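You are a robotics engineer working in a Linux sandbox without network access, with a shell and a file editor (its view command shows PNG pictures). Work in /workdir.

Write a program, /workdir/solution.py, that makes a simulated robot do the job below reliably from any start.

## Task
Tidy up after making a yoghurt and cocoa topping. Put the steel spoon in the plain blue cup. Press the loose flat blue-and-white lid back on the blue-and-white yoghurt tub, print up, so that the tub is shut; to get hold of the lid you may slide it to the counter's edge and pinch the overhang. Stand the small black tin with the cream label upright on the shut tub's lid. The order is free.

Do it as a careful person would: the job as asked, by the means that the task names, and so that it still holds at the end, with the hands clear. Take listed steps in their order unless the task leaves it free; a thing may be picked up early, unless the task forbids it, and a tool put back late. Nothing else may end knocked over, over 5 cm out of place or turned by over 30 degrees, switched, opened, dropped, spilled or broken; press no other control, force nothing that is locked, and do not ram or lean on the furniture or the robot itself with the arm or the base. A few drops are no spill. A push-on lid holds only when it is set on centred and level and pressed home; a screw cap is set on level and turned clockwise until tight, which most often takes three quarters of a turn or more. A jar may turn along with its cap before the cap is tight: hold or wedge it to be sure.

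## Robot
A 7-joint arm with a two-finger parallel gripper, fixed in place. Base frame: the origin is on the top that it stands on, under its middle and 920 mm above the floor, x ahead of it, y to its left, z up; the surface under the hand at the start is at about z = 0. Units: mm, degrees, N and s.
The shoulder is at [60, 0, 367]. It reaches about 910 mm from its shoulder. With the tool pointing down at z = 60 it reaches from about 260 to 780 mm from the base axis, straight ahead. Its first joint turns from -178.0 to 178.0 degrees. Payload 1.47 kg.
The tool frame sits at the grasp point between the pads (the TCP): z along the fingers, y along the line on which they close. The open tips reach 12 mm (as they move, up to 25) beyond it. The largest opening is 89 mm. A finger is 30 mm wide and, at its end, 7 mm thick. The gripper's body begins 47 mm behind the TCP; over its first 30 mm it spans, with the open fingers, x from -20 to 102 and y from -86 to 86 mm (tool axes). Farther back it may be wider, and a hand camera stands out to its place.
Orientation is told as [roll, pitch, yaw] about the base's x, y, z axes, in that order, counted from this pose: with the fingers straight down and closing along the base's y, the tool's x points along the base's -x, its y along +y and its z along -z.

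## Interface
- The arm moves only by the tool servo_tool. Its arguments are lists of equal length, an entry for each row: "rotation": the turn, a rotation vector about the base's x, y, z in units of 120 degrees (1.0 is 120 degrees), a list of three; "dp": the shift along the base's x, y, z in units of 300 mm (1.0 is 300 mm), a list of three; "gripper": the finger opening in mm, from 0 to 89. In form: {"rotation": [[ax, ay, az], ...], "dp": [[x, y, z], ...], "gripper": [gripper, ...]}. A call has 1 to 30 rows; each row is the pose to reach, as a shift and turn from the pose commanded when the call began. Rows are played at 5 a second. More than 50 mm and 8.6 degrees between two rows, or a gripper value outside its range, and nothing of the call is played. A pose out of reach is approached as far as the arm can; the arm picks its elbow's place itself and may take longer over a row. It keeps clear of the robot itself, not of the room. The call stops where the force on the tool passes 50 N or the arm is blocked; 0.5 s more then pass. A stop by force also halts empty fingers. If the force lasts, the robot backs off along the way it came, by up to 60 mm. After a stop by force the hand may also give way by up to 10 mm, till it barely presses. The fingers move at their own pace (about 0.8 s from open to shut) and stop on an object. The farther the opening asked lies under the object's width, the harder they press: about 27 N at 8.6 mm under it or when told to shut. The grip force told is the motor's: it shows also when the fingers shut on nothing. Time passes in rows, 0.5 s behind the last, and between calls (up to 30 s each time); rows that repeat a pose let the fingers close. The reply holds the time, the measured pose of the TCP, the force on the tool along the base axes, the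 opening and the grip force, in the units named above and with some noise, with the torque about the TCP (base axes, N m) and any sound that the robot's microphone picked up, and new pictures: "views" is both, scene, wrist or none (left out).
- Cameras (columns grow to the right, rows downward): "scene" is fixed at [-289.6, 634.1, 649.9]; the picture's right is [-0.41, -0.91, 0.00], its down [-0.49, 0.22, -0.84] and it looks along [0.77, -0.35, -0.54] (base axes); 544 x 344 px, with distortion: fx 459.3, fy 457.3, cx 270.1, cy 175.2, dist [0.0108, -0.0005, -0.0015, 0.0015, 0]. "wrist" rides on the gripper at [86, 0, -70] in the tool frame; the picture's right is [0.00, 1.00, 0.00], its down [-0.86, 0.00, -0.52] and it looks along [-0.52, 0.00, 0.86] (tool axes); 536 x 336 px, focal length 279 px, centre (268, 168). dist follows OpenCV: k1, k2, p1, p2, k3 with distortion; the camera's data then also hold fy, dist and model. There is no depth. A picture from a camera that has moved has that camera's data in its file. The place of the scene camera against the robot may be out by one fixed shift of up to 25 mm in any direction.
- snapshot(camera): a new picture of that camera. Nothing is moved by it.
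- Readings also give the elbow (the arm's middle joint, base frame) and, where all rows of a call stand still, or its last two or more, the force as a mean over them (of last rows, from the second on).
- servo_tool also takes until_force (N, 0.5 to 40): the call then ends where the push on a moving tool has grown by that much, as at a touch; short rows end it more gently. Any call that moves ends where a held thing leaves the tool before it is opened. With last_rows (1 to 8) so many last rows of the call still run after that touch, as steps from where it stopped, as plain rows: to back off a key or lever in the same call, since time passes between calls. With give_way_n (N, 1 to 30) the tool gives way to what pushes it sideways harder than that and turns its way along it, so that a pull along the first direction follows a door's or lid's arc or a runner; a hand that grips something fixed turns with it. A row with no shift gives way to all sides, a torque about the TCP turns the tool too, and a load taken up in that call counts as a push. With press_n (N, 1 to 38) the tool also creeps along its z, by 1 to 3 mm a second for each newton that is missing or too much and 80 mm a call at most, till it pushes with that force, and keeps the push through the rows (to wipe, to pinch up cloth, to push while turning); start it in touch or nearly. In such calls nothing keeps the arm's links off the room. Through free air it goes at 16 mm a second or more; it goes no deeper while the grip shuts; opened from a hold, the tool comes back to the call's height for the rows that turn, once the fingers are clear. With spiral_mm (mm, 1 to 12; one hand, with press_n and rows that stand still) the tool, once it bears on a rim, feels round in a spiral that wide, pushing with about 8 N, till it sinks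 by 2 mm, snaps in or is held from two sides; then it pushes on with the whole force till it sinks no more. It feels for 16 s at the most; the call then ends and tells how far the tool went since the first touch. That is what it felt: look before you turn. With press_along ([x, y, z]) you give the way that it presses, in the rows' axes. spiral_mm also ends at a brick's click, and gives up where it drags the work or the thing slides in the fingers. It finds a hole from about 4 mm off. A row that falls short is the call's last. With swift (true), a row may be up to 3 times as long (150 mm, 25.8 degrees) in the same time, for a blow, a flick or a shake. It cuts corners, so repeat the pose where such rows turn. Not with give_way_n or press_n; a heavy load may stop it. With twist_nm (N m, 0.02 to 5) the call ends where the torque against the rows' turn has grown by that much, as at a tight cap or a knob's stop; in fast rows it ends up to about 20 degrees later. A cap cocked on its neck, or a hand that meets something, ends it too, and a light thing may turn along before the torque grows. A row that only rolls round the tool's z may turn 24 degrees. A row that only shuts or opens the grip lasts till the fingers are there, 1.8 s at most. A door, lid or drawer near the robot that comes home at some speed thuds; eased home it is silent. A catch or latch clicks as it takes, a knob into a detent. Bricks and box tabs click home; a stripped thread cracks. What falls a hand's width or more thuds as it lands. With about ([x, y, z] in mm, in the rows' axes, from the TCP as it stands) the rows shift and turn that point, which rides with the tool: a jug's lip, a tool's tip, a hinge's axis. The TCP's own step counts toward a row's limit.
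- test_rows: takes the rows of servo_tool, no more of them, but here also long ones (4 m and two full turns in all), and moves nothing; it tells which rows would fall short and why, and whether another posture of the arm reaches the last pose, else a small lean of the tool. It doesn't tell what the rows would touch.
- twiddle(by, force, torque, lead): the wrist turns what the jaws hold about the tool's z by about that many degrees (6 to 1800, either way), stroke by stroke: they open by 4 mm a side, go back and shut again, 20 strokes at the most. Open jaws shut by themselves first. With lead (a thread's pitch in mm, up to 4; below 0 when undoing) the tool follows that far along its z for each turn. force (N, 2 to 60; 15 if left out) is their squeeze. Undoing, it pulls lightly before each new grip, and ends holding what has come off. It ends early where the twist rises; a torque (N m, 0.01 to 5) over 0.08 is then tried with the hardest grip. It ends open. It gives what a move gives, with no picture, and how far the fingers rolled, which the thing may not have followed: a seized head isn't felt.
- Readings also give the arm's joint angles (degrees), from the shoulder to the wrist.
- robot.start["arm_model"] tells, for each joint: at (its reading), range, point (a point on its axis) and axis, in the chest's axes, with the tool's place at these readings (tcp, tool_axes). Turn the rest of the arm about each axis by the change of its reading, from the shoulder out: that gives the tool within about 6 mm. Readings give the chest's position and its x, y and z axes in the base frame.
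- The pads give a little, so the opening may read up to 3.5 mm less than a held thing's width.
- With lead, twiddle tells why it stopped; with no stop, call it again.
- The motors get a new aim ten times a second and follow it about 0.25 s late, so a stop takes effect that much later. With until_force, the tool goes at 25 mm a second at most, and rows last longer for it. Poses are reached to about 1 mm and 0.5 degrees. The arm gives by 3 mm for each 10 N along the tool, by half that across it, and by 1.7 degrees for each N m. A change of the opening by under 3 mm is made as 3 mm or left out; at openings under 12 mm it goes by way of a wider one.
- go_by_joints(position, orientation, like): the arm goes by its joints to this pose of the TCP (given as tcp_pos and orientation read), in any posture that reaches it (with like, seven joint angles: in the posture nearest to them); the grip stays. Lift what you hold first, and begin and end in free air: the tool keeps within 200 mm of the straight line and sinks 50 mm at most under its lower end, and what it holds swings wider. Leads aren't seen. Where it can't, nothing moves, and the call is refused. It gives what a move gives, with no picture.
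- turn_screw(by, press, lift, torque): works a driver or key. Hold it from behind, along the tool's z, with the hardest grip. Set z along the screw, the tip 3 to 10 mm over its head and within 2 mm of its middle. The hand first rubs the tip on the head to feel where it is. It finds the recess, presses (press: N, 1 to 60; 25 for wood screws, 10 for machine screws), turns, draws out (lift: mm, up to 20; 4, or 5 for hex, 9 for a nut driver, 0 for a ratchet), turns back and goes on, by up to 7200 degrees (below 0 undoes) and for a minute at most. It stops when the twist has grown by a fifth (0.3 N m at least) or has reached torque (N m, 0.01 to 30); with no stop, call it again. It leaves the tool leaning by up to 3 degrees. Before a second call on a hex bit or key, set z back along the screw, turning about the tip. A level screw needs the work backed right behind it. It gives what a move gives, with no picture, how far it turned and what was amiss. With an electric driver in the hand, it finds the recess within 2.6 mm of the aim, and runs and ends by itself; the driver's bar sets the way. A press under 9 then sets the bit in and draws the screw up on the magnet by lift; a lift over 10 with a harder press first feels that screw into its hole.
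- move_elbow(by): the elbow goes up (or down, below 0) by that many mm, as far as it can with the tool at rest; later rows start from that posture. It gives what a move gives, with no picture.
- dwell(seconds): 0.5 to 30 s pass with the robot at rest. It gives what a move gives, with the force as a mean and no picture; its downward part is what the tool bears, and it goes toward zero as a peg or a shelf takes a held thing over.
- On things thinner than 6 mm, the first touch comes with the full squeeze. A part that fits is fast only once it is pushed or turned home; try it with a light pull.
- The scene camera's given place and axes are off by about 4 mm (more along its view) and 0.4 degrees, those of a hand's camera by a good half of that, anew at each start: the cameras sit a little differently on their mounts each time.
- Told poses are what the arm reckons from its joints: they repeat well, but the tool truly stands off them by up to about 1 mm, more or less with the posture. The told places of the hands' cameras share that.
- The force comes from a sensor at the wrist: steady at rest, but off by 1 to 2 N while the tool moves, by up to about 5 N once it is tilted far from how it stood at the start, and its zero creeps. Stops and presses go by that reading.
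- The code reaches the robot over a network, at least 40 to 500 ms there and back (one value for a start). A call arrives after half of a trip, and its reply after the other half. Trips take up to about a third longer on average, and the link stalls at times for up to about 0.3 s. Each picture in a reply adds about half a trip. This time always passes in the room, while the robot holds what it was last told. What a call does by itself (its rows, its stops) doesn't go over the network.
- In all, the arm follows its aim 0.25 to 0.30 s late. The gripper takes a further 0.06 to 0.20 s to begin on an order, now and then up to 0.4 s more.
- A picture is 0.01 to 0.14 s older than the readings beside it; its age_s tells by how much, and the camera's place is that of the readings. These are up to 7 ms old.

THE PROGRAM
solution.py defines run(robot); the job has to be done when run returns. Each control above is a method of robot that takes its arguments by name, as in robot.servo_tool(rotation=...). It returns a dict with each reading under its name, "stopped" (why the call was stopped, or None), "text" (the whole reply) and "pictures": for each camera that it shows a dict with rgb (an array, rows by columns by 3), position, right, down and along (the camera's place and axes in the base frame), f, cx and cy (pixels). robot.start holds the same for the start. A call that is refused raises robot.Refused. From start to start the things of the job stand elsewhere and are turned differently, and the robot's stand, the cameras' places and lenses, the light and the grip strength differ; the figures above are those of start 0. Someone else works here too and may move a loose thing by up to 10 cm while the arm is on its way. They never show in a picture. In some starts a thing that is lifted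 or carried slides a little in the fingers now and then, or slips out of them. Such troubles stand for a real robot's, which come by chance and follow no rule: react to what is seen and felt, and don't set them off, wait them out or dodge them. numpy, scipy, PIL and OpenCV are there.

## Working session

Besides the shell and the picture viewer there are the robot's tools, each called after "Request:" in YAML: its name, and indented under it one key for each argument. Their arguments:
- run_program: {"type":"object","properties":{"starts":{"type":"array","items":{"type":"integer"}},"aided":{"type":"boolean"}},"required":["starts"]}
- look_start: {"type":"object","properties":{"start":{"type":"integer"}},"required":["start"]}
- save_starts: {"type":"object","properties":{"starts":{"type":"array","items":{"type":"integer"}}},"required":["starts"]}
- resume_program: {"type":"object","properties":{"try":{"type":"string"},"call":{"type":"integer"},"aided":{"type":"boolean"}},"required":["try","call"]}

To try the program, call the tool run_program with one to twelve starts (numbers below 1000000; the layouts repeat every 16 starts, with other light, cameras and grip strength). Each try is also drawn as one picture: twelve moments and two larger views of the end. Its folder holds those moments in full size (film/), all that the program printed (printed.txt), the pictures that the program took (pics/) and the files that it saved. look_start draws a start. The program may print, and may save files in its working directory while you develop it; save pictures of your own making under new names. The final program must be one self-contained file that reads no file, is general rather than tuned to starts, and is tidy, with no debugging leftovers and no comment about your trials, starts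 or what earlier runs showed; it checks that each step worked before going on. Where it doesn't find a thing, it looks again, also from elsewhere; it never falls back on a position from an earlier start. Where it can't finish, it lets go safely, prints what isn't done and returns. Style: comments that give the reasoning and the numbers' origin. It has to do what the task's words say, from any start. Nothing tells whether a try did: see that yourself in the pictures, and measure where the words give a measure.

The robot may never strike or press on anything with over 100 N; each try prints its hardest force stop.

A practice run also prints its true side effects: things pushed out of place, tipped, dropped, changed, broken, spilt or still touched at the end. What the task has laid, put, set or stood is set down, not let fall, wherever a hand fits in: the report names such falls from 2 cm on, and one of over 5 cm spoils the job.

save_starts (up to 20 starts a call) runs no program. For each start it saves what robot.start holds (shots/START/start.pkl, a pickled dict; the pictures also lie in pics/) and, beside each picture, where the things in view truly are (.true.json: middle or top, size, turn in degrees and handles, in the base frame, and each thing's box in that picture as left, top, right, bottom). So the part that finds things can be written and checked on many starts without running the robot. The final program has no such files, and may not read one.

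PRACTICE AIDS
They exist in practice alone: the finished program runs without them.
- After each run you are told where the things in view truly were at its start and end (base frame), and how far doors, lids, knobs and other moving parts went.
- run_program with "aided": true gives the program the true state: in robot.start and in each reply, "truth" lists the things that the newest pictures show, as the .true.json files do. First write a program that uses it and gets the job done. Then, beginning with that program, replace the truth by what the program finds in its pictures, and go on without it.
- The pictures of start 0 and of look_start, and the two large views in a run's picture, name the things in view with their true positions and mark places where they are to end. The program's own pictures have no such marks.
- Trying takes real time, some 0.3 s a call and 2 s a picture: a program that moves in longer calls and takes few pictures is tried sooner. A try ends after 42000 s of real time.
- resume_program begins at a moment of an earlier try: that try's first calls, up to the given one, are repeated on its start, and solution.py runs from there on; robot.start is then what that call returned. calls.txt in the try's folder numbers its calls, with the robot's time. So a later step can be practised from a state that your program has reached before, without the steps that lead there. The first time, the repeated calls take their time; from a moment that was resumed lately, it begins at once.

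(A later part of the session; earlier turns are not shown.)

```bash
cd /workdir && wc -l src/*.py && cat src/5_job.py
```

```text
  251 src/1_core.py
  474 src/2_vision.py
  149 src/3_plan.py
  138 src/4_routes.py
  531 src/5_job.py
 1543 total
# ----------------------------------------------------------------------------------------- job

SEE = {"lid": see_lid, "tub": see_tub, "cup": see_cup, "tin": see_tin, "spoon": see_spoon}
SURE = 0.62     # the things score 0.7 to 1 in a clear view, their look-alikes under 0.6


class Job:
    def __init__(self, robot):
        self.robot, self.arm, self.room = robot, Arm(robot), Room()
        self.kinematics = Kinematics(robot.start)
        self.planner = Planner(self.kinematics, self.room)
        self.known = {}       # name -> its newest sighting
        self.done = set()     # the things that are where they belong
        self.missed = {}      # name -> where a close look failed to show it
        self.trail = []       # the stops that lead back to free air
        self.taken_at = None  # the stop of the trail at which the held thing was taken
        self.last_view = None
        self.presses = 0

    # ---- getting about

    def enter(self, plans, what):
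        """Goes to the start of the best plan that the robot can follow, and returns its route."""
        for plan in plans[:10]:
            entry = plan.route.stops[0]
            if self.arm.jump(entry.p, entry.R, plan.first):
                if abs(self.arm.opening - entry.opening) > 1:
                    self.arm.grip(entry.opening)
                if len(plan.route.stops) == 1 or self.arm.can_follow(plan.route.stops[1:]):
                    self.trail = [entry]
                    return plan.route
        raise Trouble(f"there is no clear way to {what}")

    def plan(self, routes):
        return self.planner.rank(routes, self.arm.q, by_joints=True)

    def plan_on(self, stop, q, routes):
        """Plans for going on from a stop, at which the arm has the joint angles q."""
        return self.planner.rank([r._replace(stops=[stop] + r.stops) for r in routes], q, by_joints=False)

    def plan_fetch(self, picks, places):
        """Ranks the best ways to take a thing by how well it can then be put down."""
        plans = []
        for pick in self.plan(picks)[:30]:
            sequel = self.plan_on(pick.route.stops[-1], pick.last, places(*pick.route.choice))
            if sequel:
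                plans.append(pick._replace(cost=pick.cost + sequel[0].cost, sequel=sequel[0].route))
            if len(plans) == 6:
                break
        return sorted(plans, key=lambda plan: plan.cost)

    def visit(self, *stops):
        for stop in stops:
            self.arm.move(stop.p, stop.R)
            self.trail.append(stop)

    def creep(self, stop, step=3.0):
        """The last stretch to a thing, on which the hand should meet nothing."""
        if self.arm.feel(stop.p, 6.0, step):
            raise Trouble("the hand met something on its way")
        self.trail.append(stop)

    def take(self, name, least, most):
        self.taken_at = self.trail[-1]
        self.arm.grip(0.0)
        if not least <= self.arm.width <= most:
            raise Trouble(f"the fingers did not close on the {name}")

    def let_go(self, way_out, step=15.0):
        """Opens the fingers and leaves by these stops."""
        self.taken_at, self.trail = None, way_out[::-1]
        self.arm.grip(way_out[0].opening)
        self.leave(step)

    def leave(self, step=18.0):
        """Goes back along the trail. What is still held is put back where it was taken."""
        while self.trail:
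            stop = self.trail.pop()
            if stop is self.taken_at:
                self.arm.feel(stop.p, 4.0)
                self.arm.grip(stop.opening)
                self.taken_at = None
            else:
                self.arm.move(stop.p, stop.R, step)
                step = 18.0

    def recover(self):
        """Gets the hand empty and into free air after any trouble."""
        if any(word in (self.arm.reply.get("stopped") or "") for word in ("force", "blocked")):
            self.room.bumps.append(Stop(self.arm.p, self.arm.R))
        for _ in range(len(self.trail) + 2):
            if self.taken_at is not None and self.arm.width < 1.5:
                # It has slipped out and may lie on the trail now, so the way out is straight up.
                inwards = 30 * unit(self.kinematics.shoulder - self.arm.p)
                self.trail = [Stop(at(self.arm.p + inwards, max(self.arm.p[2], TRAVEL_Z)), self.arm.R)]
                self.taken_at = None
            try:
                return self.leave()
            except Trouble:
                continue

    # ---- looking

    def remember(self, name, sighting):
        self.known[name] = sighting
        self.room.things[name] = shapes(name, sighting)
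        if name == "lid" and self.covered() and ("tub" not in self.known or apart(self.known["tub"].p, sighting.p) > 22):
            self.remember("tub", Sighting(sighting.score, at(sighting.p, TUB_H)))
        return sighting

    def covered(self):
        return "lid" in self.known and self.known["lid"].p[2] > TUB_H

    def view(self, target, height=TRAVEL_Z + 110):
        """A picture from over the target, or from as near to that as the arm reaches."""
        self.enter(self.plan(view_routes(target, height, self.kinematics.shoulder)), "a place to look from")
        self.trail, self.last_view = [], self.arm.picture()
        return self.last_view

    def on_counter(self, sightings):
        return (s for s in sightings if self.room.edge is None or -25 < self.room.edge.inside(s.p) < 650)

    def take_stock(self, pictures, names):
        """Notes where these things show best; views from straight above count most."""
        for name in names:
            seen = [s._replace(score=s.score - picture.slant(s.p) / 400)
                    for picture in pictures for s in self.on_counter(SEE[name](picture)) if s.score >= SURE]
            if seen:
                self.remember(name, best(seen, 0))
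        if self.room.clutter is not None:
            for picture in pictures:
                self.room.clutter.add(picture, [part for parts in self.room.things.values() for part in parts])
            self.room.clutter.update()

    def loose(self):
        """The things that are still to be kept track of."""
        settled = self.done | ({"tub"} if self.covered() else set()) | ({"cup"} if "spoon" in self.done else set())
        return [name for name in SEE if name not in settled]

    def survey(self, offset=0.0):
        """Pictures of the counter from its edge to its back, 600 mm to each side of the lid's place."""
        edge, pictures = self.room.edge, []
        for along, inside in ((400, 150), (300, 430), (100, 430), (-100, 430), (-300, 430), (-400, 220), (-150, 150), (130, 150)):
            try:
                pictures.append(self.view(edge.point + (along + offset) * edge.along + (inside - abs(offset) / 2) * edge.inward, 500))
            except Trouble:
                continue    # that place is under the robot or far out of its reach
        return pictures

    def first_sight_of_lid(self):
        """The lid from above. The fixed camera gives hints; failing that, the arm looks round."""
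        pictures = [self.arm.picture(), self.arm.picture("scene")]
        hints = sorted((peak for picture in pictures for peak in best_places(picture, lid_look, LID_H)), key=lambda peak: -peak[0])
        ahead = azimuth(self.arm.p - self.kinematics.shoulder)
        around = [at(self.kinematics.shoulder + 480 * heading(ahead + turn), LID_H) for turn in (0, 35, -35, 70, -70)]
        for place, height in [(hint, TRAVEL_Z + 110) for _, hint in hints[:3]] + [(place, 600) for place in around]:
            try:
                picture = self.view(place, height)
                lid = best(see_lid(picture), SURE)
                if lid and picture.slant(lid.p) > 10:
                    picture = self.view(lid.p)
                    lid = best(see_lid(picture), SURE)
            except Trouble:
                continue
            if lid:
                return self.remember("lid", lid), picture
        raise Trouble("the lid is nowhere to be seen")

    def calibrate(self):
        """Sights the lid's label from two sides and two heights, to learn how the camera sits."""
        lid, pictures, labels = self.known["lid"].p, [], []
        away = azimuth(lid - self.kinematics.shoulder)

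        def stops(_, yaw, low):
            R = leaning(away + yaw, CAMERA_LEAN)
            return [Stop(at(lid + aside * R[:, 1], z) - R @ CAMERA_AT, R)
                    for aside, z in ((-130, TRAVEL_Z + 110), (0, low), (130, TRAVEL_Z + 110))]

        for side in (1, -1):
            choices = [(side * yaw, low) for yaw in (90, 70, 50, 30) for low in (230, 270, 330)]
            route = self.enter(self.plan(routes_for(stops, None, choices, lambda yaw, low: (low - abs(yaw)) / 10)), "the lid")
            for stop in route.stops:
                self.trail = [route.stops[0]]
                self.arm.move(stop.p, stop.R)
                picture = self.arm.picture()
                label = best(see_lid(picture, [LID_H], near=lid, within=130), 0.8)
                if label:
                    pictures.append(picture)
                    labels.append(self.remember("lid", label).p)
            self.trail = []
        error = camera_error(pictures, labels) if len(labels) >= 4 else None
        if error is None:
            raise Trouble("the sightings of the lid disagree")
        self.arm.camera_error = error
        return pictures

    def get_bearings(self):
        lid, picture = self.first_sight_of_lid()
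        self.room.edge = Edge([picture], lid.p)
        pictures = self.survey()
        self.room.edge = Edge(pictures + [picture], lid.p)
        self.take_stock(pictures + [picture], ["tub", "cup", "tin", "spoon"])
        pictures += self.calibrate()
        self.room.edge = Edge([picture.correct(self.arm.camera_error) for picture in pictures], lid.p)
        self.room.clutter = Clutter(self.room.edge)
        self.take_stock(pictures, [])

    def find(self, name):
        """Where a thing is now, from straight above. Looks round, and further, if it has gone."""
        offsets = [0, 120, -120]
        for _ in range(8):
            if name in self.known:
                aim = self.known[name].p
                picture = self.view(aim, max(TRAVEL_Z + 110, aim[2] + 250))
                seen = best(self.on_counter(SEE[name](picture)), SURE)
                self.take_stock([picture], [other for other in self.loose() if other != name])
                if seen and np.linalg.norm(self.remember(name, seen).p - aim) < 40:
                    return seen
                if seen:
                    continue
                del self.known[name]
                self.room.things.pop(name, None)
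            if not offsets:
                break
            self.take_stock(self.survey(offsets.pop(0)), {name, *self.loose()})
        raise Trouble(f"the {name} is nowhere to be seen")

    def confirm(self, name, seen):
        """Takes in what a close look showed of a thing that should be where it was.

        If it does not show, the step starts over from above. Should it then be found at the same
        place, it is only hidden from this side, and the look from above holds.
        """
        before = self.known[name]
        if seen is None:
            if name in self.missed and apart(self.missed[name], before.p) < 6:
                return before
            self.missed[name] = before.p
            raise Trouble(f"the {name} is not where it was")
        self.remember(name, seen)
        if apart(seen.p, before.p) > 10 or (seen.way is not None and seen.way @ before.way < 0.98):
            raise Trouble(f"the {name} has been moved")
        return seen

    def glance(self, name):
        return self.confirm(name, best(SEE[name](self.arm.picture(), near=self.known[name].p, within=130)))

    def carry(self, routes, what):
        """Carries what is held to the first stop of the best route from here, and gives its choice."""
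        here = self.trail[-1]._replace(p=self.arm.p, R=self.arm.R)
        for plan in self.plan_on(here, self.arm.q, routes)[:10]:
            if self.arm.can_follow(plan.route.stops[1:]):
                self.visit(plan.route.stops[1])
                return plan.route.choice
        raise Trouble(f"there is no clear way to {what}")

    def azimuths(self, target, spread):
        """Ways to come at a target: round the one from the robot and the one from the counter's edge."""
        middle = azimuth(unit(at(target - self.kinematics.shoulder, 0)) + self.room.edge.inward)
        return middle + np.arange(-spread, spread + 1, 10.0)

    # ---- the lid

    def push_lid(self, lid):
        edge = self.room.edge
        out = azimuth(-edge.inward)

        def price(az, length, lean):
            goal = lid.p + length * heading(az)
            room_to_pinch = edge.into_aisle(goal - 400 * edge.inward)
            return abs(az - out) / 5 + lean / 8 + max(200 - room_to_pinch, 0) / 8 + 25 * (edge.inside(goal) > OVERHANG_AT + 1)

        pushes = [(out + turn, (edge.inside(lid.p) - OVERHANG_AT) / np.cos(np.radians(turn))) for turn in range(-60, 61, 10)]
        pushes += [(out + turn, 70.0) for turn in (-110, -90, 90, 110)]    # aside first, if it is hemmed in
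        choices = [(*push, lean) for push in pushes for lean in (0, 14, 28)]
        route = self.enter(self.plan(routes_for(push_stops, lid.p, choices, price)), "push the lid")
        self.visit(route.stops[1])
        lid = self.glance("lid")
        over, behind, pushed, *way_out = push_stops(lid.p, *route.choice)[2:]
        self.visit(over)
        self.creep(behind)
        if self.arm.feel(pushed.p, 8.0, step=5.0):
            self.trail[2:] = [over._replace(p=self.arm.p + 60 * UP)]
            raise Trouble("the lid does not slide")
        self.remember("lid", lid._replace(p=lid.p + route.choice[1] * heading(route.choice[0])))
        self.trail = way_out[::-1]
        self.leave()

    def sight_hold(self, picture):
        hold = see_held_lid(picture, self.arm.p, self.arm.R)
        if hold is None or hold.droop > 20:
            raise Trouble("the lid sits badly in the fingers")
        return hold

    def check_tub(self, picture):
        """A check only: seen from the side, the tub's distance is too unsure to aim by."""
        tub = self.known["tub"]
        self.confirm("tub", tub if tub_stands_at(picture, tub.p) else None)

    def cover_tub(self, lid):
        inward, tub = azimuth(self.room.edge.inward), self.known["tub"].p

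        def places(az, side, inwards, hold=MEANT_HOLD):
            return routes_for(cover_stops, tub, [(way, side * lid.way[2], hold) for way in self.azimuths(tub, 90)])

        choices = [(inward + turn, side, inwards) for turn in range(-30, 31, 10) for side in (1, -1) for inwards in (50, 0)]
        picks = routes_for(pinch_stops, lid, choices, lambda az, side, inwards: abs(az - inward) / 10 + 4 * (not inwards))
        route = self.enter(self.plan_fetch(picks, places), "pinch the lid")
        _, look, before, grip, *lifted = route.stops
        self.visit(look)
        self.glance("lid")      # a check only: this view is too flat to aim by
        self.visit(before)
        self.creep(grip)
        self.take("lid", 6.0, 12.0)
        self.visit(*lifted)
        del self.room.things["lid"]
        az, side, hold = self.carry(places(*route.choice, self.sight_hold(self.arm.picture())), "the tub")
        for stage in (1, 2):
            self.visit(cover_stops(tub, az, side, hold)[stage])
            picture = self.arm.picture()
            hold = self.sight_hold(picture)
            self.check_tub(picture)
        over, low, hooked, free, *way_out = cover_stops(tub, az, side, hold)[2:]
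        self.visit(over)
        # The tub tips at about 2 N and would fling the lid off as it rocked back, so nothing may bear on it.
        unloaded = self.arm.weigh()
        for stop in (low, hooked):
            self.arm.feel(stop.p, 2.0)
            self.arm.ease(unloaded)
        if self.arm.p[2] > hooked.p[2] + 9:
            raise Trouble("the lid does not come down on the tub")
        self.check_tub(self.arm.picture())
        self.remember("lid", Sighting(1.0, at(tub, SHUT_H), UP))
        self.taken_at, self.trail, self.arm.opening = None, way_out[::-1], free.opening
        self.arm.move(self.arm.p + free.p - hooked.p, step=1.0)
        self.arm.ease(unloaded)
        self.let_go([stop._replace(p=stop.p + self.arm.p - free.p) for stop in way_out], step=4.0)

    def press_lid(self, lid, in_doubt):
        choices = [(az, tilt) for az in self.azimuths(lid.p, 90)[::2] for tilt in (10, 20, 30, 40)]
        route = self.enter(self.plan(routes_for(press_stops, lid.p, choices, lambda az, tilt: tilt / 15)), "press the lid")
        _, high, over, seated = route.stops
        self.visit(high, over)
        if not self.arm.feel(seated.p - 8 * UP, 2.0):
            raise Trouble("the lid is not on the tub")
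        # A lid that is off by a millimetre or more rides on the rim, 3 mm too high. Under a light
        # finger it slides there without tipping the tub, and drops in as it passes the middle.
        shut = False
        if in_doubt or self.arm.p[2] > seated.p[2] + 1.2:
            shut |= self.arm.bear_down(3, at(self.known["tub"].p - lid.p, 0))
        if in_doubt or self.arm.p[2] > seated.p[2] + 1.2:
            shut |= self.arm.bear_down(3, spiral_mm=10 if in_doubt else 6)
        # The arm bends sideways under load, so the force rises and falls by steps, giving way.
        for force in (12, 20, 27, 33, 38):
            shut |= self.arm.bear_down(force, give_way_n=1)
            if self.arm.reply["stopped"] or (shut and force >= 20):
                break
        for force in (28, 19, 11, 5, 1.5):
            if force < self.arm.force[2]:
                self.arm.bear_down(force, give_way_n=1)
        if shut:
            self.done.add("lid")
        self.arm.move(self.arm.p + 35 * UP)
        self.trail.pop()
        self.leave()

    def shut_tub(self):
        for _ in range(8):
            lid = self.find("lid")
            if self.covered():
                self.press_lid(lid, in_doubt=self.presses > 0)
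                self.presses += 1
            elif self.room.edge.inside(lid.p) > OVERHANG_AT + 5:
                self.push_lid(lid)
            else:
                self.find("tub")
                self.cover_tub(lid)
            if "lid" in self.done:
                return

    # ---- the spoon

    def spoon_in_cup(self):
        cup = self.find("cup")
        way = see_handle_in_cup(self.last_view, cup.p)
        if way is not None:
            self.remember("cup", cup._replace(way=way))
            self.room.things.pop("spoon", None)
            self.done.add("spoon")
        return way is not None

    def spoon_routes(self):
        """The routes that take the spoon, and a function that gives those that put it in the cup."""
        spoon, cup = self.known["spoon"], self.known["cup"].p

        def price(az, tilt, aside, carry_z):    # the handle is best left pointing away from later work
            later = [self.known[name].p for name in ("tin", "tub") if name in self.known and "tin" not in self.done]
            return tilt / 8 + sum(max(220 - apart(cup + 80 * heading(az), place), 0) / 10 for place in later)

        def places(askew, carry_z):
            choices = [(az, tilt, aside, carry_z) for az in self.azimuths(cup, 120)[::2] for tilt in (55, 63) for aside in (-90, 90)]
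            return routes_for(dip_stops, cup, choices, price)

        choices = [(askew, z) for askew in (0, -6, 6) for z in (260, 330)]
        return routes_for(spoon_stops, spoon, choices, lambda askew, z: abs(askew) + z / 50), places

    def stow_spoon(self):
        if self.spoon_in_cup():
            return
        self.find("spoon")
        picks, places = self.spoon_routes()
        route = self.enter(self.plan_fetch(picks, places), "the spoon")
        self.visit(route.stops[1])
        over, grip, lifted = spoon_stops(self.glance("spoon"), *route.choice)[2:]
        self.visit(over)
        # The handle is only 3 mm thick, so the tips first feel for the counter.
        self.arm.feel(grip.p - 3 * UP, 2.5)
        self.visit(grip._replace(p=self.arm.p + 1.2 * UP))
        self.take("spoon", 2.0, 12.0)
        self.visit(lifted)
        del self.room.things["spoon"]
        choice = self.carry(places(*route.choice), "the cup")
        high, over, down, *way_out = dip_stops(self.glance("cup").p, *choice)[1:]
        self.visit(high)
        if self.arm.feel(over.p, 3.0, step=5.0):
            raise Trouble("the spoon did not go into the cup")
        self.arm.feel(down.p - 8 * UP, 1.5)
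        self.let_go(way_out)
        if not self.spoon_in_cup():
            raise Trouble("the spoon does not show in the cup")

    # ---- the tin

    def tin_on_tub(self):
        if self.find("tin").p[2] > SHUT_H + KNOB_H / 2:
            self.done.add("tin")
        return "tin" in self.done

    def tin_routes(self):
        """The routes that take the tin, and a function that gives those that stand it on the lid."""
        tin, lid = self.known["tin"].p, self.known["lid"].p

        def places(az, tilt, carry_z):
            return routes_for(stack_stops, lid, [(way, tilt, carry_z) for way in self.azimuths(lid, 90)])

        choices = [(az, tilt, z) for az in self.azimuths(tin, 70) for tilt in (36, 42, 48, 54, 60, 66) for z in (235, 280)]
        return routes_for(tin_stops, tin, choices, lambda az, tilt, z: abs(tilt - 48) / 6 + z / 50), places

    def stand_tin(self):
        if "lid" not in self.done or self.tin_on_tub():
            return
        # The held tin will hide the lid, so that is looked at last of all before.
        lid, tin = self.find("lid").p, self.known["tin"].p
        picks, places = self.tin_routes()
        route = self.enter(self.plan_fetch(picks, places), "the tin")
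        for stage in (1, 2):
            self.visit(tin_stops(tin, *route.choice)[stage])
            tin = self.glance("tin").p
        grip, *lifted = tin_stops(tin, *route.choice)[3:]
        self.creep(grip, step=5.0)
        self.take("tin", 64.0, 72.5)
        self.visit(*lifted)
        del self.room.things["tin"]
        over, down, *way_out = stack_stops(lid, *self.carry(places(*route.choice), "the tub"))[1:]
        self.visit(over)
        if not self.arm.feel(down.p - 8 * UP, 2.5):
            raise Trouble("the tin did not come down on the lid")
        self.remember("tin", Sighting(1.0, lid + KNOB_H * UP))
        self.let_go(way_out)
        if not self.tin_on_tub():
            raise Trouble("the tin does not stand on the tub")

    # ---- the whole

    def foresee(self, routes, **changes):
        """The best plan for these routes if things had other shapes; one of endless cost if none."""
        things = self.room.things
        self.room.things = {name: parts for name, parts in {**things, **changes}.items() if parts}
        plans = self.plan_fetch(*routes)
        self.room.things = things
        return plans[0] if plans else Plan(np.inf, None, None, None)

    def tin_goes_first(self):
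        """The spoon's handle may bar the way to the tin, and the tall stack that to the spoon or cup."""
        if self.done != {"lid"} or len(self.known) < len(SEE):
            return False
        spoon_now, tin_now = self.foresee(self.spoon_routes()), self.foresee(self.tin_routes())
        if spoon_now.route is None:
            return True
        cup = self.known["cup"]._replace(way=heading(spoon_now.sequel.choice[0]))
        tin_later = self.foresee(self.tin_routes(), cup=shapes("cup", cup), spoon=[])
        spoon_later = self.foresee(self.spoon_routes(), tin=shapes("tin", Sighting(1.0, self.known["lid"].p + KNOB_H * UP)))
        return tin_now.cost + spoon_later.cost + 5 < spoon_now.cost + tin_later.cost

    def look_over(self):
        """A last look at the spoon and the tin: the one may have been upset while the other was seen to."""
        for name, in_place in (("spoon", self.spoon_in_cup), ("tin", self.tin_on_tub)):
            if name in self.done and not in_place():
                self.done.remove(name)

    def attempt(self, step):
        """Runs a step. Besides Trouble, a picture in which nothing can be fitted may end it."""
        try:
            return step()
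        except (Trouble, self.robot.Refused, ValueError, LookupError, cv2.error) as trouble:
            print(f"{step.__name__}: {trouble}")
            self.recover()


TASKS = {"lid": "the lid is not pressed on the tub", "spoon": "the spoon is not in the cup", "tin": "the tin is not on the tub"}


def run(robot):
    job = Job(robot)
    for _ in range(6):
        if job.room.clutter is None:
            job.attempt(job.get_bearings)
        if job.room.clutter is None:
            continue
        steps = [("spoon", job.stow_spoon), ("tin", job.stand_tin)]
        if "lid" not in job.done:
            job.attempt(job.shut_tub)
        for name, step in steps[::-1] if job.attempt(job.tin_goes_first) else steps:
            if name not in job.done:
                job.attempt(step)
        if job.done == set(TASKS):
            job.attempt(job.look_over)
        if job.done == set(TASKS):
            print("All is done.")
            return
    print("Not done:", "; ".join(text for name, text in TASKS.items() if name not in job.done))
```

```bash
cd /workdir && cat src/2_vision.py
```

```text
# -------------------------------------------------------------------------------------- seeing

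class Picture:
    """A picture with its camera. `grey` is brightness; `blue` is above 0 for blue, below for brown."""

    def __init__(self, data):
        self.told = np.array(data["position"], float), np.array([data["right"], data["down"], data["along"]], float)
        self.eye, self.axes = self.told
        self.focal = np.array([data["f"], data.get("fy", data["f"])], float)
        self.centre = np.array([data["cx"], data["cy"]], float)
        rgb = np.asarray(data["rgb"], np.float32) / 255
        if "dist" in data:
            lens = np.diag([*self.focal, 1.0])
            lens[:2, 2] = self.centre
            rgb = cv2.undistort(rgb, lens, np.array(data["dist"], float))
        # Most of what is bright here is white, so the brightest 4 % show the colour cast.
        cast = np.median(rgb[rgb.min(2) >= np.percentile(rgb.min(2), 96)], 0) + 0.01
        red, _, blue = np.moveaxis(cv2.GaussianBlur(rgb, (0, 0), 0.6) * cast.mean() / cast, 2, 0)
        self.grey, self.blue = rgb.mean(2), (blue - red) / (blue + red + 0.15)

    def correct(self, error):
        """Allows for the camera's error on its mount: a shift and a turn in its own axes."""
        eye, axes = self.told
        self.eye, self.axes = eye + error[:3] @ axes, Rotation.from_rotvec(error[3:], degrees=True).as_matrix() @ axes
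        return self

    def pixels(self, X):
        local = (X - self.eye) @ self.axes.T
        return self.centre + self.focal * local[..., :2] / np.maximum(local[..., 2:], 1e-3)

    def on_level(self, pixels, z):
        """Where the rays through these pixels come down to the height z."""
        rays = (pixels - self.centre) / self.focal @ self.axes[:2] + self.axes[2]
        return self.eye + rays * (z - self.eye[2]) / np.minimum(rays[..., 2:], -1e-3)

    def read(self, channel, X):
        """The channel's values at the points X; NaN outside the picture and behind the fingers."""
        pixels = self.pixels(X).astype(np.float32).reshape(-1, 2)
        sheet = np.pad(pixels, ((0, 128 - len(pixels) % 128), (0, 0))).reshape(-1, 128, 2)
        values = cv2.remap(channel, sheet, None, cv2.INTER_LINEAR, borderValue=np.nan)
        return values.ravel()[:len(pixels)].reshape(X.shape[:-1])

    def cover(self, centres, radii):
        """The pixels within the convex outline of these balls."""
        rims = centres[:, None] + np.asarray(radii)[:, None, None] * (AROUND @ self.axes)
        outline = np.clip(self.pixels(rims.reshape(-1, 3)), -3000, 3000).astype(np.int32)
        return cv2.fillConvexPoly(np.zeros(self.grey.shape, np.uint8), cv2.convexHull(outline), 1) > 0

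    def grain(self, X):
        """The size of a pixel at X."""
        return (X - self.eye) @ self.axes[2] / self.focal[0]

    def slant(self, X):
        return np.degrees(np.arctan2(apart(X, self.eye), self.eye[2] - X[2]))


AROUND = heading(np.arange(0, 360, 15.0))


def ramp(value, low, high):
    return np.clip((value - low) / (high - low), 0, 1)


def contrast(a, b):
    """How much brighter a is than b, whatever the exposure."""
    return (a - b) / (a + b + 0.1)


def share(evidence, least=0.5):
    """Mean of the evidence that is in view. Less than the share `least` in view counts as against."""
    return np.nansum(evidence, -1) / np.maximum(np.isfinite(evidence).sum(-1), least * evidence.shape[-1])


def ring(picture, channel, centres, radius, drop=0.0):
    """Values round level circles. The side that faces the camera is taken `drop` lower."""
    X = centres[:, None] + np.reshape(radius, (-1, 1, 1)) * AROUND
    X[..., 2] -= drop * (((picture.eye - X) * AROUND).sum(-1) > 0)
    return picture.read(channel, X)


def skyline(picture, centres, radius, directions=AROUND):
    """1 where a rim stands against the background, NaN where the wall under it shows instead."""
    towards = (picture.eye - centres) @ directions.T - radius
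    return np.where(towards < 0.1 * (picture.eye[2] - centres[:, 2:]), 1.0, np.nan)


def lid_look(picture, c):
    """A white label within a blue ring that ends at the lid's edge."""
    label, band, beyond = (ring(picture, picture.blue, c, r, drop) for r, drop in ((28, 0), (40, 0), (55, LID_H)))
    lit = contrast(ring(picture, picture.grey, c, 28), ring(picture, picture.grey, c, 40))
    return share(ramp(band - label, 0.02, 0.1) * ramp(lit, 0, 0.05), 0.7) * ramp(share(ramp(band - beyond, 0, 0.08)), 0.3, 0.7)


def underside_look(picture, c):
    """A plain blue disc."""
    blue = np.minimum.reduce([ring(picture, picture.blue, c, r) for r in (12, 28, 40)])
    return share(ramp(blue - ring(picture, picture.blue, c, 55, LID_H), 0.05, 0.2) * ramp(blue, 0.1, 0.25), 0.7)


def vessel_look(picture, c, radius):
    """How well a white opening of this radius shows, and how much of its rim is blue."""
    margin, sky = np.maximum(2 * picture.grain(c), 2.5), skyline(picture, c, radius)
    inner, outer = (ring(picture, picture.grey, c, radius + way * margin) for way in (-1, 1))
    edge = share(ramp(contrast(inner, outer), 0.05, 0.25) * sky, 0.45)
    hollow = ring(picture, picture.grey, c, 0.75 * radius)
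    filled = share(ramp(contrast(hollow, np.nanmedian(outer, 1)[:, None]), -0.1, 0.1))
    rim = np.fmax.reduce([ring(picture, picture.blue, c, radius + way * margin) for way in (-1, -0.5, 0, 0.5, 1)])
    inside = ring(picture, picture.blue, c, radius - 2.5 * margin)
    return edge * filled * (share(ramp(inside, 0.05, 0.15)) < 0.2), share(ramp(rim - inside, 0.06, 0.12) * sky, 0.4)


def tub_look(picture, c):
    white, blue_rim = vessel_look(picture, c, TUB_R)
    return white * (1 - ramp(blue_rim, 0.25, 0.6))


def cup_look(picture, c):
    white, blue_rim = vessel_look(picture, c, CUP_INNER_R)
    return white * ramp(blue_rim, 0.25, 0.6)


def tin_look(picture, c):
    """The brown knob on the black cap."""
    knob, round_it = (ring(picture, picture.blue, c, r, 8) for r in (0.6 * KNOB_R, 1.4 * KNOB_R))
    lit = np.nanmedian(ring(picture, picture.grey, c, 0.5 * KNOB_R), 1)[:, None]
    cap = ring(picture, picture.grey, c - (KNOB_H - CAP_H) * UP, 0.8 * CAP_R)
    return share(ramp(round_it - knob, 0.04, 0.18) * ramp(-knob, 0.08, 0.16), 0.8) * share(ramp(contrast(lit, cap), -0.05, 0.12))


def best_places(picture, look, z, near=None, within=np.inf, count=4):
    """The places at height z where a look fits best, as (score, place); every other pixel is tried."""
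    v, u = np.mgrid[0:picture.grey.shape[0]:2, 0:picture.grey.shape[1]:2]
    places = picture.on_level(np.stack([u, v], -1), z)
    tried = (cv2.dilate(np.nan_to_num(picture.grey), np.ones((41, 41)))[v, u] > 0.12) & (np.linalg.norm(places - picture.eye, axis=-1) < 1500)
    if near is not None:
        tried &= np.linalg.norm((places - near)[..., :2], axis=-1) < within
    scores = np.zeros(u.shape)
    scores[tried] = look(picture, places[tried])
    scores = ndimage.gaussian_filter(scores, 0.4)
    peaks = (scores == ndimage.maximum_filter(scores, 9)) & (scores > 0.15)
    return sorted(zip(scores[peaks], places[peaks]), key=lambda peak: -peak[0])[:count]


def steepest_fall(picture, channel, starts, ways, reach):
    """How far along each way, within +-reach, the channel falls fastest. NaN where it does not."""
    steps = np.linspace(-reach, reach, 33)
    values = picture.read(channel, starts[:, None] + steps[:, None] * ways[..., None, :])
    fall = -ndimage.gaussian_filter1d(values, 2.0, order=1, mode="nearest")
    fall = np.where(np.isfinite(fall).all(1, keepdims=True), fall, 0)
    peak = fall.max(1, keepdims=True)
    weight = np.maximum(fall - 0.6 * peak, 0) * (np.abs(steps - steps[fall.argmax(1), None]) < reach / 2)
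    clear = (peak[:, 0] > max(0.25 * np.percentile(peak, 75), 0.002)) & (fall[:, [0, -1]].max(1) < 0.7 * peak[:, 0])
    return np.where(clear, weight @ steps / (weight.sum(1) + 1e-12), np.nan)


def fit_circle(picture, channel, centre, radius, drop=0.0, only_skyline=False):
    """Fits a level circle to where the channel falls outwards: its centre, radius and support.

    The radius is free where the edge shows all round; else it is held to the one given.
    """
    ways = heading(np.arange(0, 360, 4.0))
    size = radius
    for reach in (5, 3.5, 3.5):
        grain = picture.grain(centre)
        X = centre + size * ways
        X[:, 2] -= drop * (((picture.eye - X) * ways).sum(1) > 0)
        found = steepest_fall(picture, channel, X, ways, reach * grain)
        if only_skyline:
            found *= skyline(picture, centre[None], radius, ways)[0]
        seen = np.isfinite(found)
        if seen.sum() < 20:
            return centre, size, 0.0
        points = (X + found[:, None] * ways)[seen, :2]
        hold = 0.1 if np.linalg.norm(ways[seen].mean(0)) < 0.35 else 1.0
        fit = least_squares(lambda c: np.append(np.linalg.norm(points - c[:2], axis=1) - c[2], [hold * (c[2] - radius)] * 20),
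                            [*centre[:2], size], loss="soft_l1", f_scale=0.3 * grain)
        centre, size = at(fit.x, centre[2]), fit.x[2]
    return centre, size, (np.abs(fit.fun[:len(points)]) < grain).sum() / len(ways)


def tangent_normals(picture, centre, axis, radius):
    """The outward directions of the two sides at which the camera's rays graze a round body."""
    ahead = np.cross(axis, np.cross(centre - picture.eye, axis))
    sine = radius / np.linalg.norm(ahead)
    return [side * np.sqrt(1 - sine ** 2) * np.cross(axis, unit(ahead)) - sine * unit(ahead) for side in (1, -1)]


def slopes(picture, channel, starts, way):
    """The channel's rise per mm along a way, from each start, at the steps of SCAN."""
    values = picture.read(channel, starts[:, None] + SCAN[:, None] * way)
    return ndimage.gaussian_filter1d(values, 2.0, order=1, mode="nearest") / (SCAN[1] - SCAN[0])


SCAN = np.arange(-9, 9.1, 0.25)


Sighting = namedtuple("Sighting", "score p way", defaults=(None,))


def see_lid(picture, levels=(LID_H, SHUT_H), **where):
    """The lid on the counter or on the tub: its label has the right size at one height only.

    Its way is that of its print: down, should it have turned over in a fall.
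    """
    for z in levels:
        for score, p in best_places(picture, lid_look, z - LABEL_SUNK, **where):
            p, radius, support = fit_circle(picture, picture.grey, p, LABEL_R)
            yield Sighting(score * ramp(support, 0.2, 0.5) * (1 - ramp(abs(radius / LABEL_R - 1), 0.06, 0.12)), at(p, z), UP)
    for score, p in best_places(picture, underside_look, LID_H, **where):
        p, radius, support = fit_circle(picture, picture.blue * picture.grey, p, LID_R - 1, drop=LID_H)
        yield Sighting(score * ramp(support, 0.3, 0.6) * (1 - ramp(abs(radius / LID_R - 1), 0.06, 0.1)), p, -UP)


def see_vessel(picture, look, z, radius, where):
    for score, p in best_places(picture, look, z, **where):
        p, size, support = fit_circle(picture, picture.grey, p, radius, only_skyline=True)
        yield Sighting(score * ramp(support, 0.15, 0.45) * (1 - ramp(abs(size / radius - 1), 0.05, 0.09)), p)


def see_tub(picture, **where):
    return see_vessel(picture, tub_look, TUB_H, TUB_R, where)


def see_cup(picture, **where):
    return see_vessel(picture, cup_look, CUP_H, CUP_INNER_R, where)


def see_tin(picture, levels=(KNOB_H, SHUT_H + KNOB_H), **where):
    for z in levels:
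        for score, p in best_places(picture, tin_look, z, **where):
            p, radius, support = fit_circle(picture, -picture.blue * picture.grey, p, KNOB_R, drop=6)
            yield Sighting(score * ramp(support, 0.2, 0.5) * (1 - ramp(abs(radius / KNOB_R - 1), 0.15, 0.25)), p)


def tub_stands_at(picture, tub):
    """Whether both sides of the tub's outline show within 4 mm of where they should.

    A side is a line along which the colour changes all the way: print, and things behind the
    tub, change it only here and there. The wall tapers from a radius of 45 to 36 at the foot.
    """
    for normal in tangent_normals(picture, tub, UP, TUB_R - 3):
        line = tub + TUB_R * normal - np.arange(8.0, 80, 2)[:, None] * (UP + 0.082 * normal)
        change = np.hypot(slopes(picture, np.sqrt(picture.grey), line, normal), slopes(picture, picture.blue, line, normal) / 2)
        if not (np.nanmedian(change, 0)[np.abs(SCAN) < 4] > 0.025).any():
            return False
    return True


Hold = namedtuple("Hold", "middle droop")     # of the pinched lid: in the tool frame, and in degrees


def see_held_lid(picture, p, R):
    """How the lid sits in the fingers, from its blue far end; None if that does not show.

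    The camera sees it edge on. It may have drooped, or swung sideways about the pinch.
    """
    droops = np.arange(-10, 25, 0.5)
    aheads = np.cos(np.radians(droops))[:, None] * R[:, 2] - np.sin(np.radians(droops))[:, None] * np.sign(R[2, 1]) * R[:, 1]
    axes = np.cross(aheads, R[:, 0])
    middles = p + (tip_reach(LID_H) - PINCH_DEPTH) * R[:, 2] + LID_R * aheads
    across = (middles + 36 * R[:, 0] + 10 * aheads)[:, None] + np.arange(-6, 6.1)[:, None] * axes[:, None]
    blue = np.nan_to_num(ramp(picture.read(picture.blue, across), 0.08, 0.25)).mean(1)
    k = int(round(np.average(np.arange(len(droops)), weights=np.maximum(blue - 0.7 * blue.max(), 1e-9))))
    far = max(tangent_normals(picture, middles[k], axes[k], SKIRT_R), key=lambda normal: normal @ R[:, 0])
    end = middles[k] + SKIRT_R * far + np.arange(-2, 2.1)[:, None] * axes[k]
    fall = np.nan_to_num(-slopes(picture, picture.blue, end, far).mean(0))
    if blue.max() < 0.6 or fall.max() < 0.05:
        return None
    swing = SCAN[fall.argmax()]
    swing -= np.clip(swing, -1.5, 1.5)      # that much is the camera's own error
    return Hold((middles[k] - p) @ R + [swing, 0, 0], droops[k])


def ridge(left, middle, right):
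    return ramp(contrast(middle, np.maximum(left, right)), 0.03, 0.2)


def bright_strips(picture, middle, half):
    """The middles and ways of the strips, as wide and long as the spoon's handle, that show best."""
    steps = np.arange(-half, half + 1, 2.0)
    size, centre = len(steps), (len(steps) - 1) / 2
    plan = picture.read(picture.grey, middle + np.stack(np.broadcast_arrays(steps, steps[:, None], 0), -1))
    found = []
    for az in range(0, 180, 3):
        turn = cv2.getRotationMatrix2D((centre, centre), az, 1)
        turned = cv2.warpAffine(plan, turn, (size, size), borderValue=np.nan)
        strip = cv2.blur(np.nan_to_num(ridge(np.roll(turned, 4, 0), turned, np.roll(turned, -4, 0))), (61, 3))
        _, score, _, (u, v) = cv2.minMaxLoc(strip)
        found.append((score, middle + steps[u] * heading(az) + steps[v] * heading(az + 90), heading(az)))
    peaks = [b for a, b, c in zip(found[-1:] + found, found, found[1:] + found) if b[0] >= max(a[0], c[0], 0.3)]
    return [peak[1:] for peak in sorted(peaks, key=lambda peak: -peak[0])[:5]]


def see_spoon(picture, near=None, within=380.0):
    """The handle is a bright strip, with a free end and a bowl. Gives the bowl and the handle's way.

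    The handle is looked for first, because the bowl mirrors the room and may hardly show.
    """
    middle = picture.on_level(picture.centre, HANDLE_Z) if near is None else at(near, HANDLE_Z)
    for p, way in bright_strips(picture, middle, within + SPOON_L):
        line, across = p + np.arange(-60, 61, 4)[:, None] * way, np.cross(UP, way)
        left, right = (steepest_fall(picture, picture.grey, line + side * HANDLE_W / 2, side, 6) for side in (across, -across))
        good = np.abs(left + right) < 3
        if good.sum() < 12:
            continue
        middles = (line + (left - right)[:, None] / 2 * across)[good, :2].astype(np.float32)
        line = cv2.fitLine(middles, cv2.DIST_HUBER, 1, 0.01, 0.01)[:, 0]
        p, way = at(line[2:], HANDLE_Z), at(line[:2], 0)
        for way in (way, -way):
            bowls = p - np.arange(40, 140)[:, None] * way
            strip = bowls[:, None] + np.arange(BOWL_R + 3, SPOON_L - BOWL_R + 19, 2)[:, None] * way
            strip = ridge(*(picture.read(picture.grey, strip + side * HANDLE_W * across) for side in (-1, 0, 1)))
            handle, end = share(strip[:, :-10], 0.8), share(strip[:, -15:-10]) * (1 - share(strip[:, -8:]))
            inner, outer = (ring(picture, picture.grey, at(UP, BOWL_Z - HANDLE_Z) + bowls, BOWL_R + r) for r in (-4, 4))
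            bowl = share(ramp(contrast(inner, outer), 0.03, 0.25), 0.8)
            scores = handle * (0.2 + 0.25 * end + 0.55 * ramp(bowl, 0.1, 0.8))
            k = ndimage.gaussian_filter1d(scores, 1.5).argmax()
            if near is None or apart(bowls[k], near) < within:
                yield Sighting(scores[k], bowls[k], way)


def see_handle_in_cup(picture, cup):
    """The way in which the spoon's handle stands out over the cup's rim, or None.

    The handle differs from what shows on both sides of it by 0.3 or more; glare does by 0.05.
    """
    ways, out = heading(np.arange(360.0))[:, None], np.arange(4, 31, 2)[:, None]
    scores = []
    for slope in (1.2, 1.5, 1.9):       # it leans at 50 to 62 degrees
        line = cup + (CUP_R + out) * ways + slope * out * UP
        left, middle, right = (np.array([picture.read(channel, line + aside * np.cross(UP, ways))
                                         for channel in (np.sqrt(picture.grey), picture.blue / 2)]) for aside in (-7.5, 0, 7.5))
        stands_out = np.sqrt(np.maximum(((middle - left) * (middle - right)).sum(0), 0))
        scores.append(np.percentile(np.nan_to_num(stands_out), 35, axis=1))
    scores = np.max(scores, 0)
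    return ways[scores.argmax(), 0] if scores.max() > 0.11 else None


def best(sightings, least=0.45):
    """The best of some sightings, or None if none is good."""
    return max((s for s in sightings if s.score >= least), key=lambda s: s.score, default=None)


class Edge:
    """The counter's front edge, and the stretch of it along which open floor was seen."""

    def __init__(self, pictures, lid):
        # Coarse: of the lines near the lid, the one with most dark counter before bright floor.
        outward = heading(np.arange(0, 360, 2.0))[:, None, None]
        distance = np.arange(0, 260, 3.0)[:, None, None]
        X = at(lid, 0) + distance * outward + np.arange(-240, 241, 20)[:, None] * np.cross(UP, outward)
        votes = 0
        for picture in pictures:
            near, far = (contrast(*(picture.read(picture.grey, X + side * outward) for side in sides))
                         for sides in ((5, -5), (45, -25)))
            over_counter = ((X[:, :, :1] - picture.eye) * outward).sum(-1) > 20   # else the doors show
            votes = votes + np.nansum(ramp(near, 0.02, 0.2) * ramp(far, 0.02, 0.2) * over_counter, -1)
        i, j = np.unravel_index(votes.argmax(), votes.shape)
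        self.point, self.inward = X[i, j, 12], -outward[i, 0, 0]
        if votes[i, j] < 5:
            raise Trouble("the counter's edge does not show")
        pictures = [picture for picture in pictures if self.inside(picture.eye) > 20]
        for reach in (9, 5):
            line = self.point + np.arange(-300, 301, 6)[:, None] * self.along
            found = np.concatenate([line + steepest_fall(picture, picture.grey, line, self.inward, reach)[:, None] * self.inward
                                    for picture in pictures])
            found = found[np.isfinite(found[:, 0]), :2].astype(np.float32)
            fit = cv2.fitLine(found, cv2.DIST_L1, 0, 0.01, 0.01)[:, 0]
            normal = at((-fit[1], fit[0]), 0)
            self.inward = normal * np.sign(normal @ self.inward)
            self.point = self.point + ((at(fit[2:], 0) - self.point) @ self.inward) * self.inward
        # The aisle reaches as far along the edge as the floor shows beyond it.
        steps = np.arange(-700, 701, 10)
        X = self.point + steps[:, None, None] * self.along - np.arange(10, 70, 10)[:, None] * self.inward
        grey = np.fmax.reduce([np.median(picture.read(picture.grey, X), 1) for picture in pictures])
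        self.floor_grey = np.nanpercentile(grey, 75)
        floor = grey > 0.55 * self.floor_grey
        runs = ndimage.label(ndimage.binary_closing(floor | np.isnan(grey), np.ones(7), border_value=1))[0]
        self.span = steps[floor & (runs == np.bincount(runs[floor]).argmax())][[0, -1]]

    @property
    def along(self):
        return np.cross(UP, self.inward)

    def inside(self, X):
        return (X - self.point) @ self.inward

    def into_aisle(self, X):
        along = (X - self.point) @ self.along
        return np.minimum(-self.inside(X), np.minimum(along - self.span[0], self.span[1] - along))


def blur(image, width):
    return cv2.GaussianBlur(image, (0, 0), width)


class Clutter:
    """Where other things stand, as a map of the counter.

    The wall and bright things stand where no picture sees the dark counter. Black things do not
    show that way, but they hide the counter's cloudy pattern, on which all views of it agree.
    """
    CELL, HEIGHT = 3.0, 240.0

    def __init__(self, edge):
        self.corner, self.axes = edge.point - 840 * edge.along, np.array([edge.inward, edge.along])
        self.X = self.corner + self.CELL * np.moveaxis(np.indices((240, 560)), 0, -1) @ self.axes
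        self.dark_grey = 0.3 * edge.floor_grey
        self.bright = np.zeros((2, *self.X.shape[:2]), int)     # counted at two heights
        self.dark = (edge.inside(self.X) < 100) | (self.bright > 0)
        self.bare = edge.inside(self.X) < 100
        self.patterns = []
        self.field = np.full(self.bare.shape, 500.0)

    def add(self, picture, cylinders):
        """Adds a picture, less the parts of it that show these known cylinders."""
        grey = picture.grey.copy()
        for c, radius, top in cylinders:
            hoops = np.concatenate([at(c, z) + radius * AROUND for z in (0, top)])
            grey[picture.cover(hoops, [4.0] * len(hoops))] = np.nan
            self.bare |= np.linalg.norm(self.X - at(c, 0), axis=-1) < radius + 20
        plain = ndimage.grey_closing(np.nan_to_num(grey), 5) + 0 * grey      # wipes out print and grout
        values = np.array([picture.read(plain, self.X + z * UP) for z in (12, 28)])
        self.dark |= values < self.dark_grey
        self.bright += values >= self.dark_grey
        # The pattern: details of 5 to 20 mm, brought to an even strength.
        plan = np.log(picture.read(blur(grey, 0.7), self.X) + 0.02)
        seen, plan = np.isfinite(plan).astype(np.float32), np.nan_to_num(plan)
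        detail = seen * (blur(plan, 0.8) / (blur(seen, 0.8) + 1e-6) - blur(plan, 3.5) / (blur(seen, 3.5) + 1e-6))
        detail /= np.sqrt(blur(detail ** 2, 2.5) + 1e-5)
        for eye, other, other_seen in self.patterns:
            if np.linalg.norm(eye - picture.eye) > 80:
                both = seen * other_seen
                likeness = blur(detail * other, 5) / np.sqrt(blur(detail ** 2 * both, 5) * blur(other ** 2 * both, 5) + 1e-6)
                self.bare |= (likeness > 0.68) & (blur(both, 5) > 0.6)
        self.patterns.append((picture.eye, detail, seen))

    def update(self):
        """Drops the specks that glare and chance leave, and works out the distances."""
        def blobs(mask, width):
            core = ndimage.distance_transform_edt(mask) * self.CELL > width / 2
            return (ndimage.distance_transform_edt(~core) * self.CELL <= width / 2) & core.any()

        # A thing's foot looks alike from all sides too, which makes it seem 15 mm smaller.
        hidden = ndimage.binary_dilation(blobs(~blobs(self.bare, 24), 90), iterations=int(15 / self.CELL))
        solid = hidden | blobs((~self.dark & (self.bright >= 2)).all(0), 30)
        self.field = self.CELL * (ndimage.distance_transform_edt(~solid) - ndimage.distance_transform_edt(solid))

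    def gap(self, X):
        cells = np.moveaxis((X - self.corner) @ self.axes.T / self.CELL, -1, 0)
        sideways = ndimage.map_coordinates(self.field, cells, order=1, mode="nearest")
        return outside(sideways, X[..., 2] - self.HEIGHT)


def camera_error(pictures, lids):
    """The wrist camera's error on its mount, from sightings of the lid; None if they disagree.

    The label must come out at one place and at its true size, give or take a common blur. The
    weights are the spreads that the robot's description gives: some 3 mm and 0.3 degrees.
    """
    seen = []
    for picture, lid in zip(pictures, lids):
        label, radius, _ = fit_circle(picture, picture.grey, lid - LABEL_SUNK * UP, LABEL_R)
        seen.append([*picture.pixels(label), radius / picture.grain(label)])

    def misfit(x):
        label, blur = at(x[7:], LID_H - LABEL_SUNK), x[6]
        meant = [[*picture.correct(x[:6]).pixels(label), LABEL_R / picture.grain(label) + blur] for picture in pictures]
        return np.append(np.subtract(meant, seen) / [0.35, 0.35, 0.1], x[:7] / [3, 3, 5, 0.3, 0.3, 0.3, 0.5])

    fit = least_squares(misfit, [0, 0, 0, 0, 0, 0, 0, *lids[0][:2]])
    return fit.x[:6] if np.abs(fit.fun[:-7]).max() < 5 else None
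```

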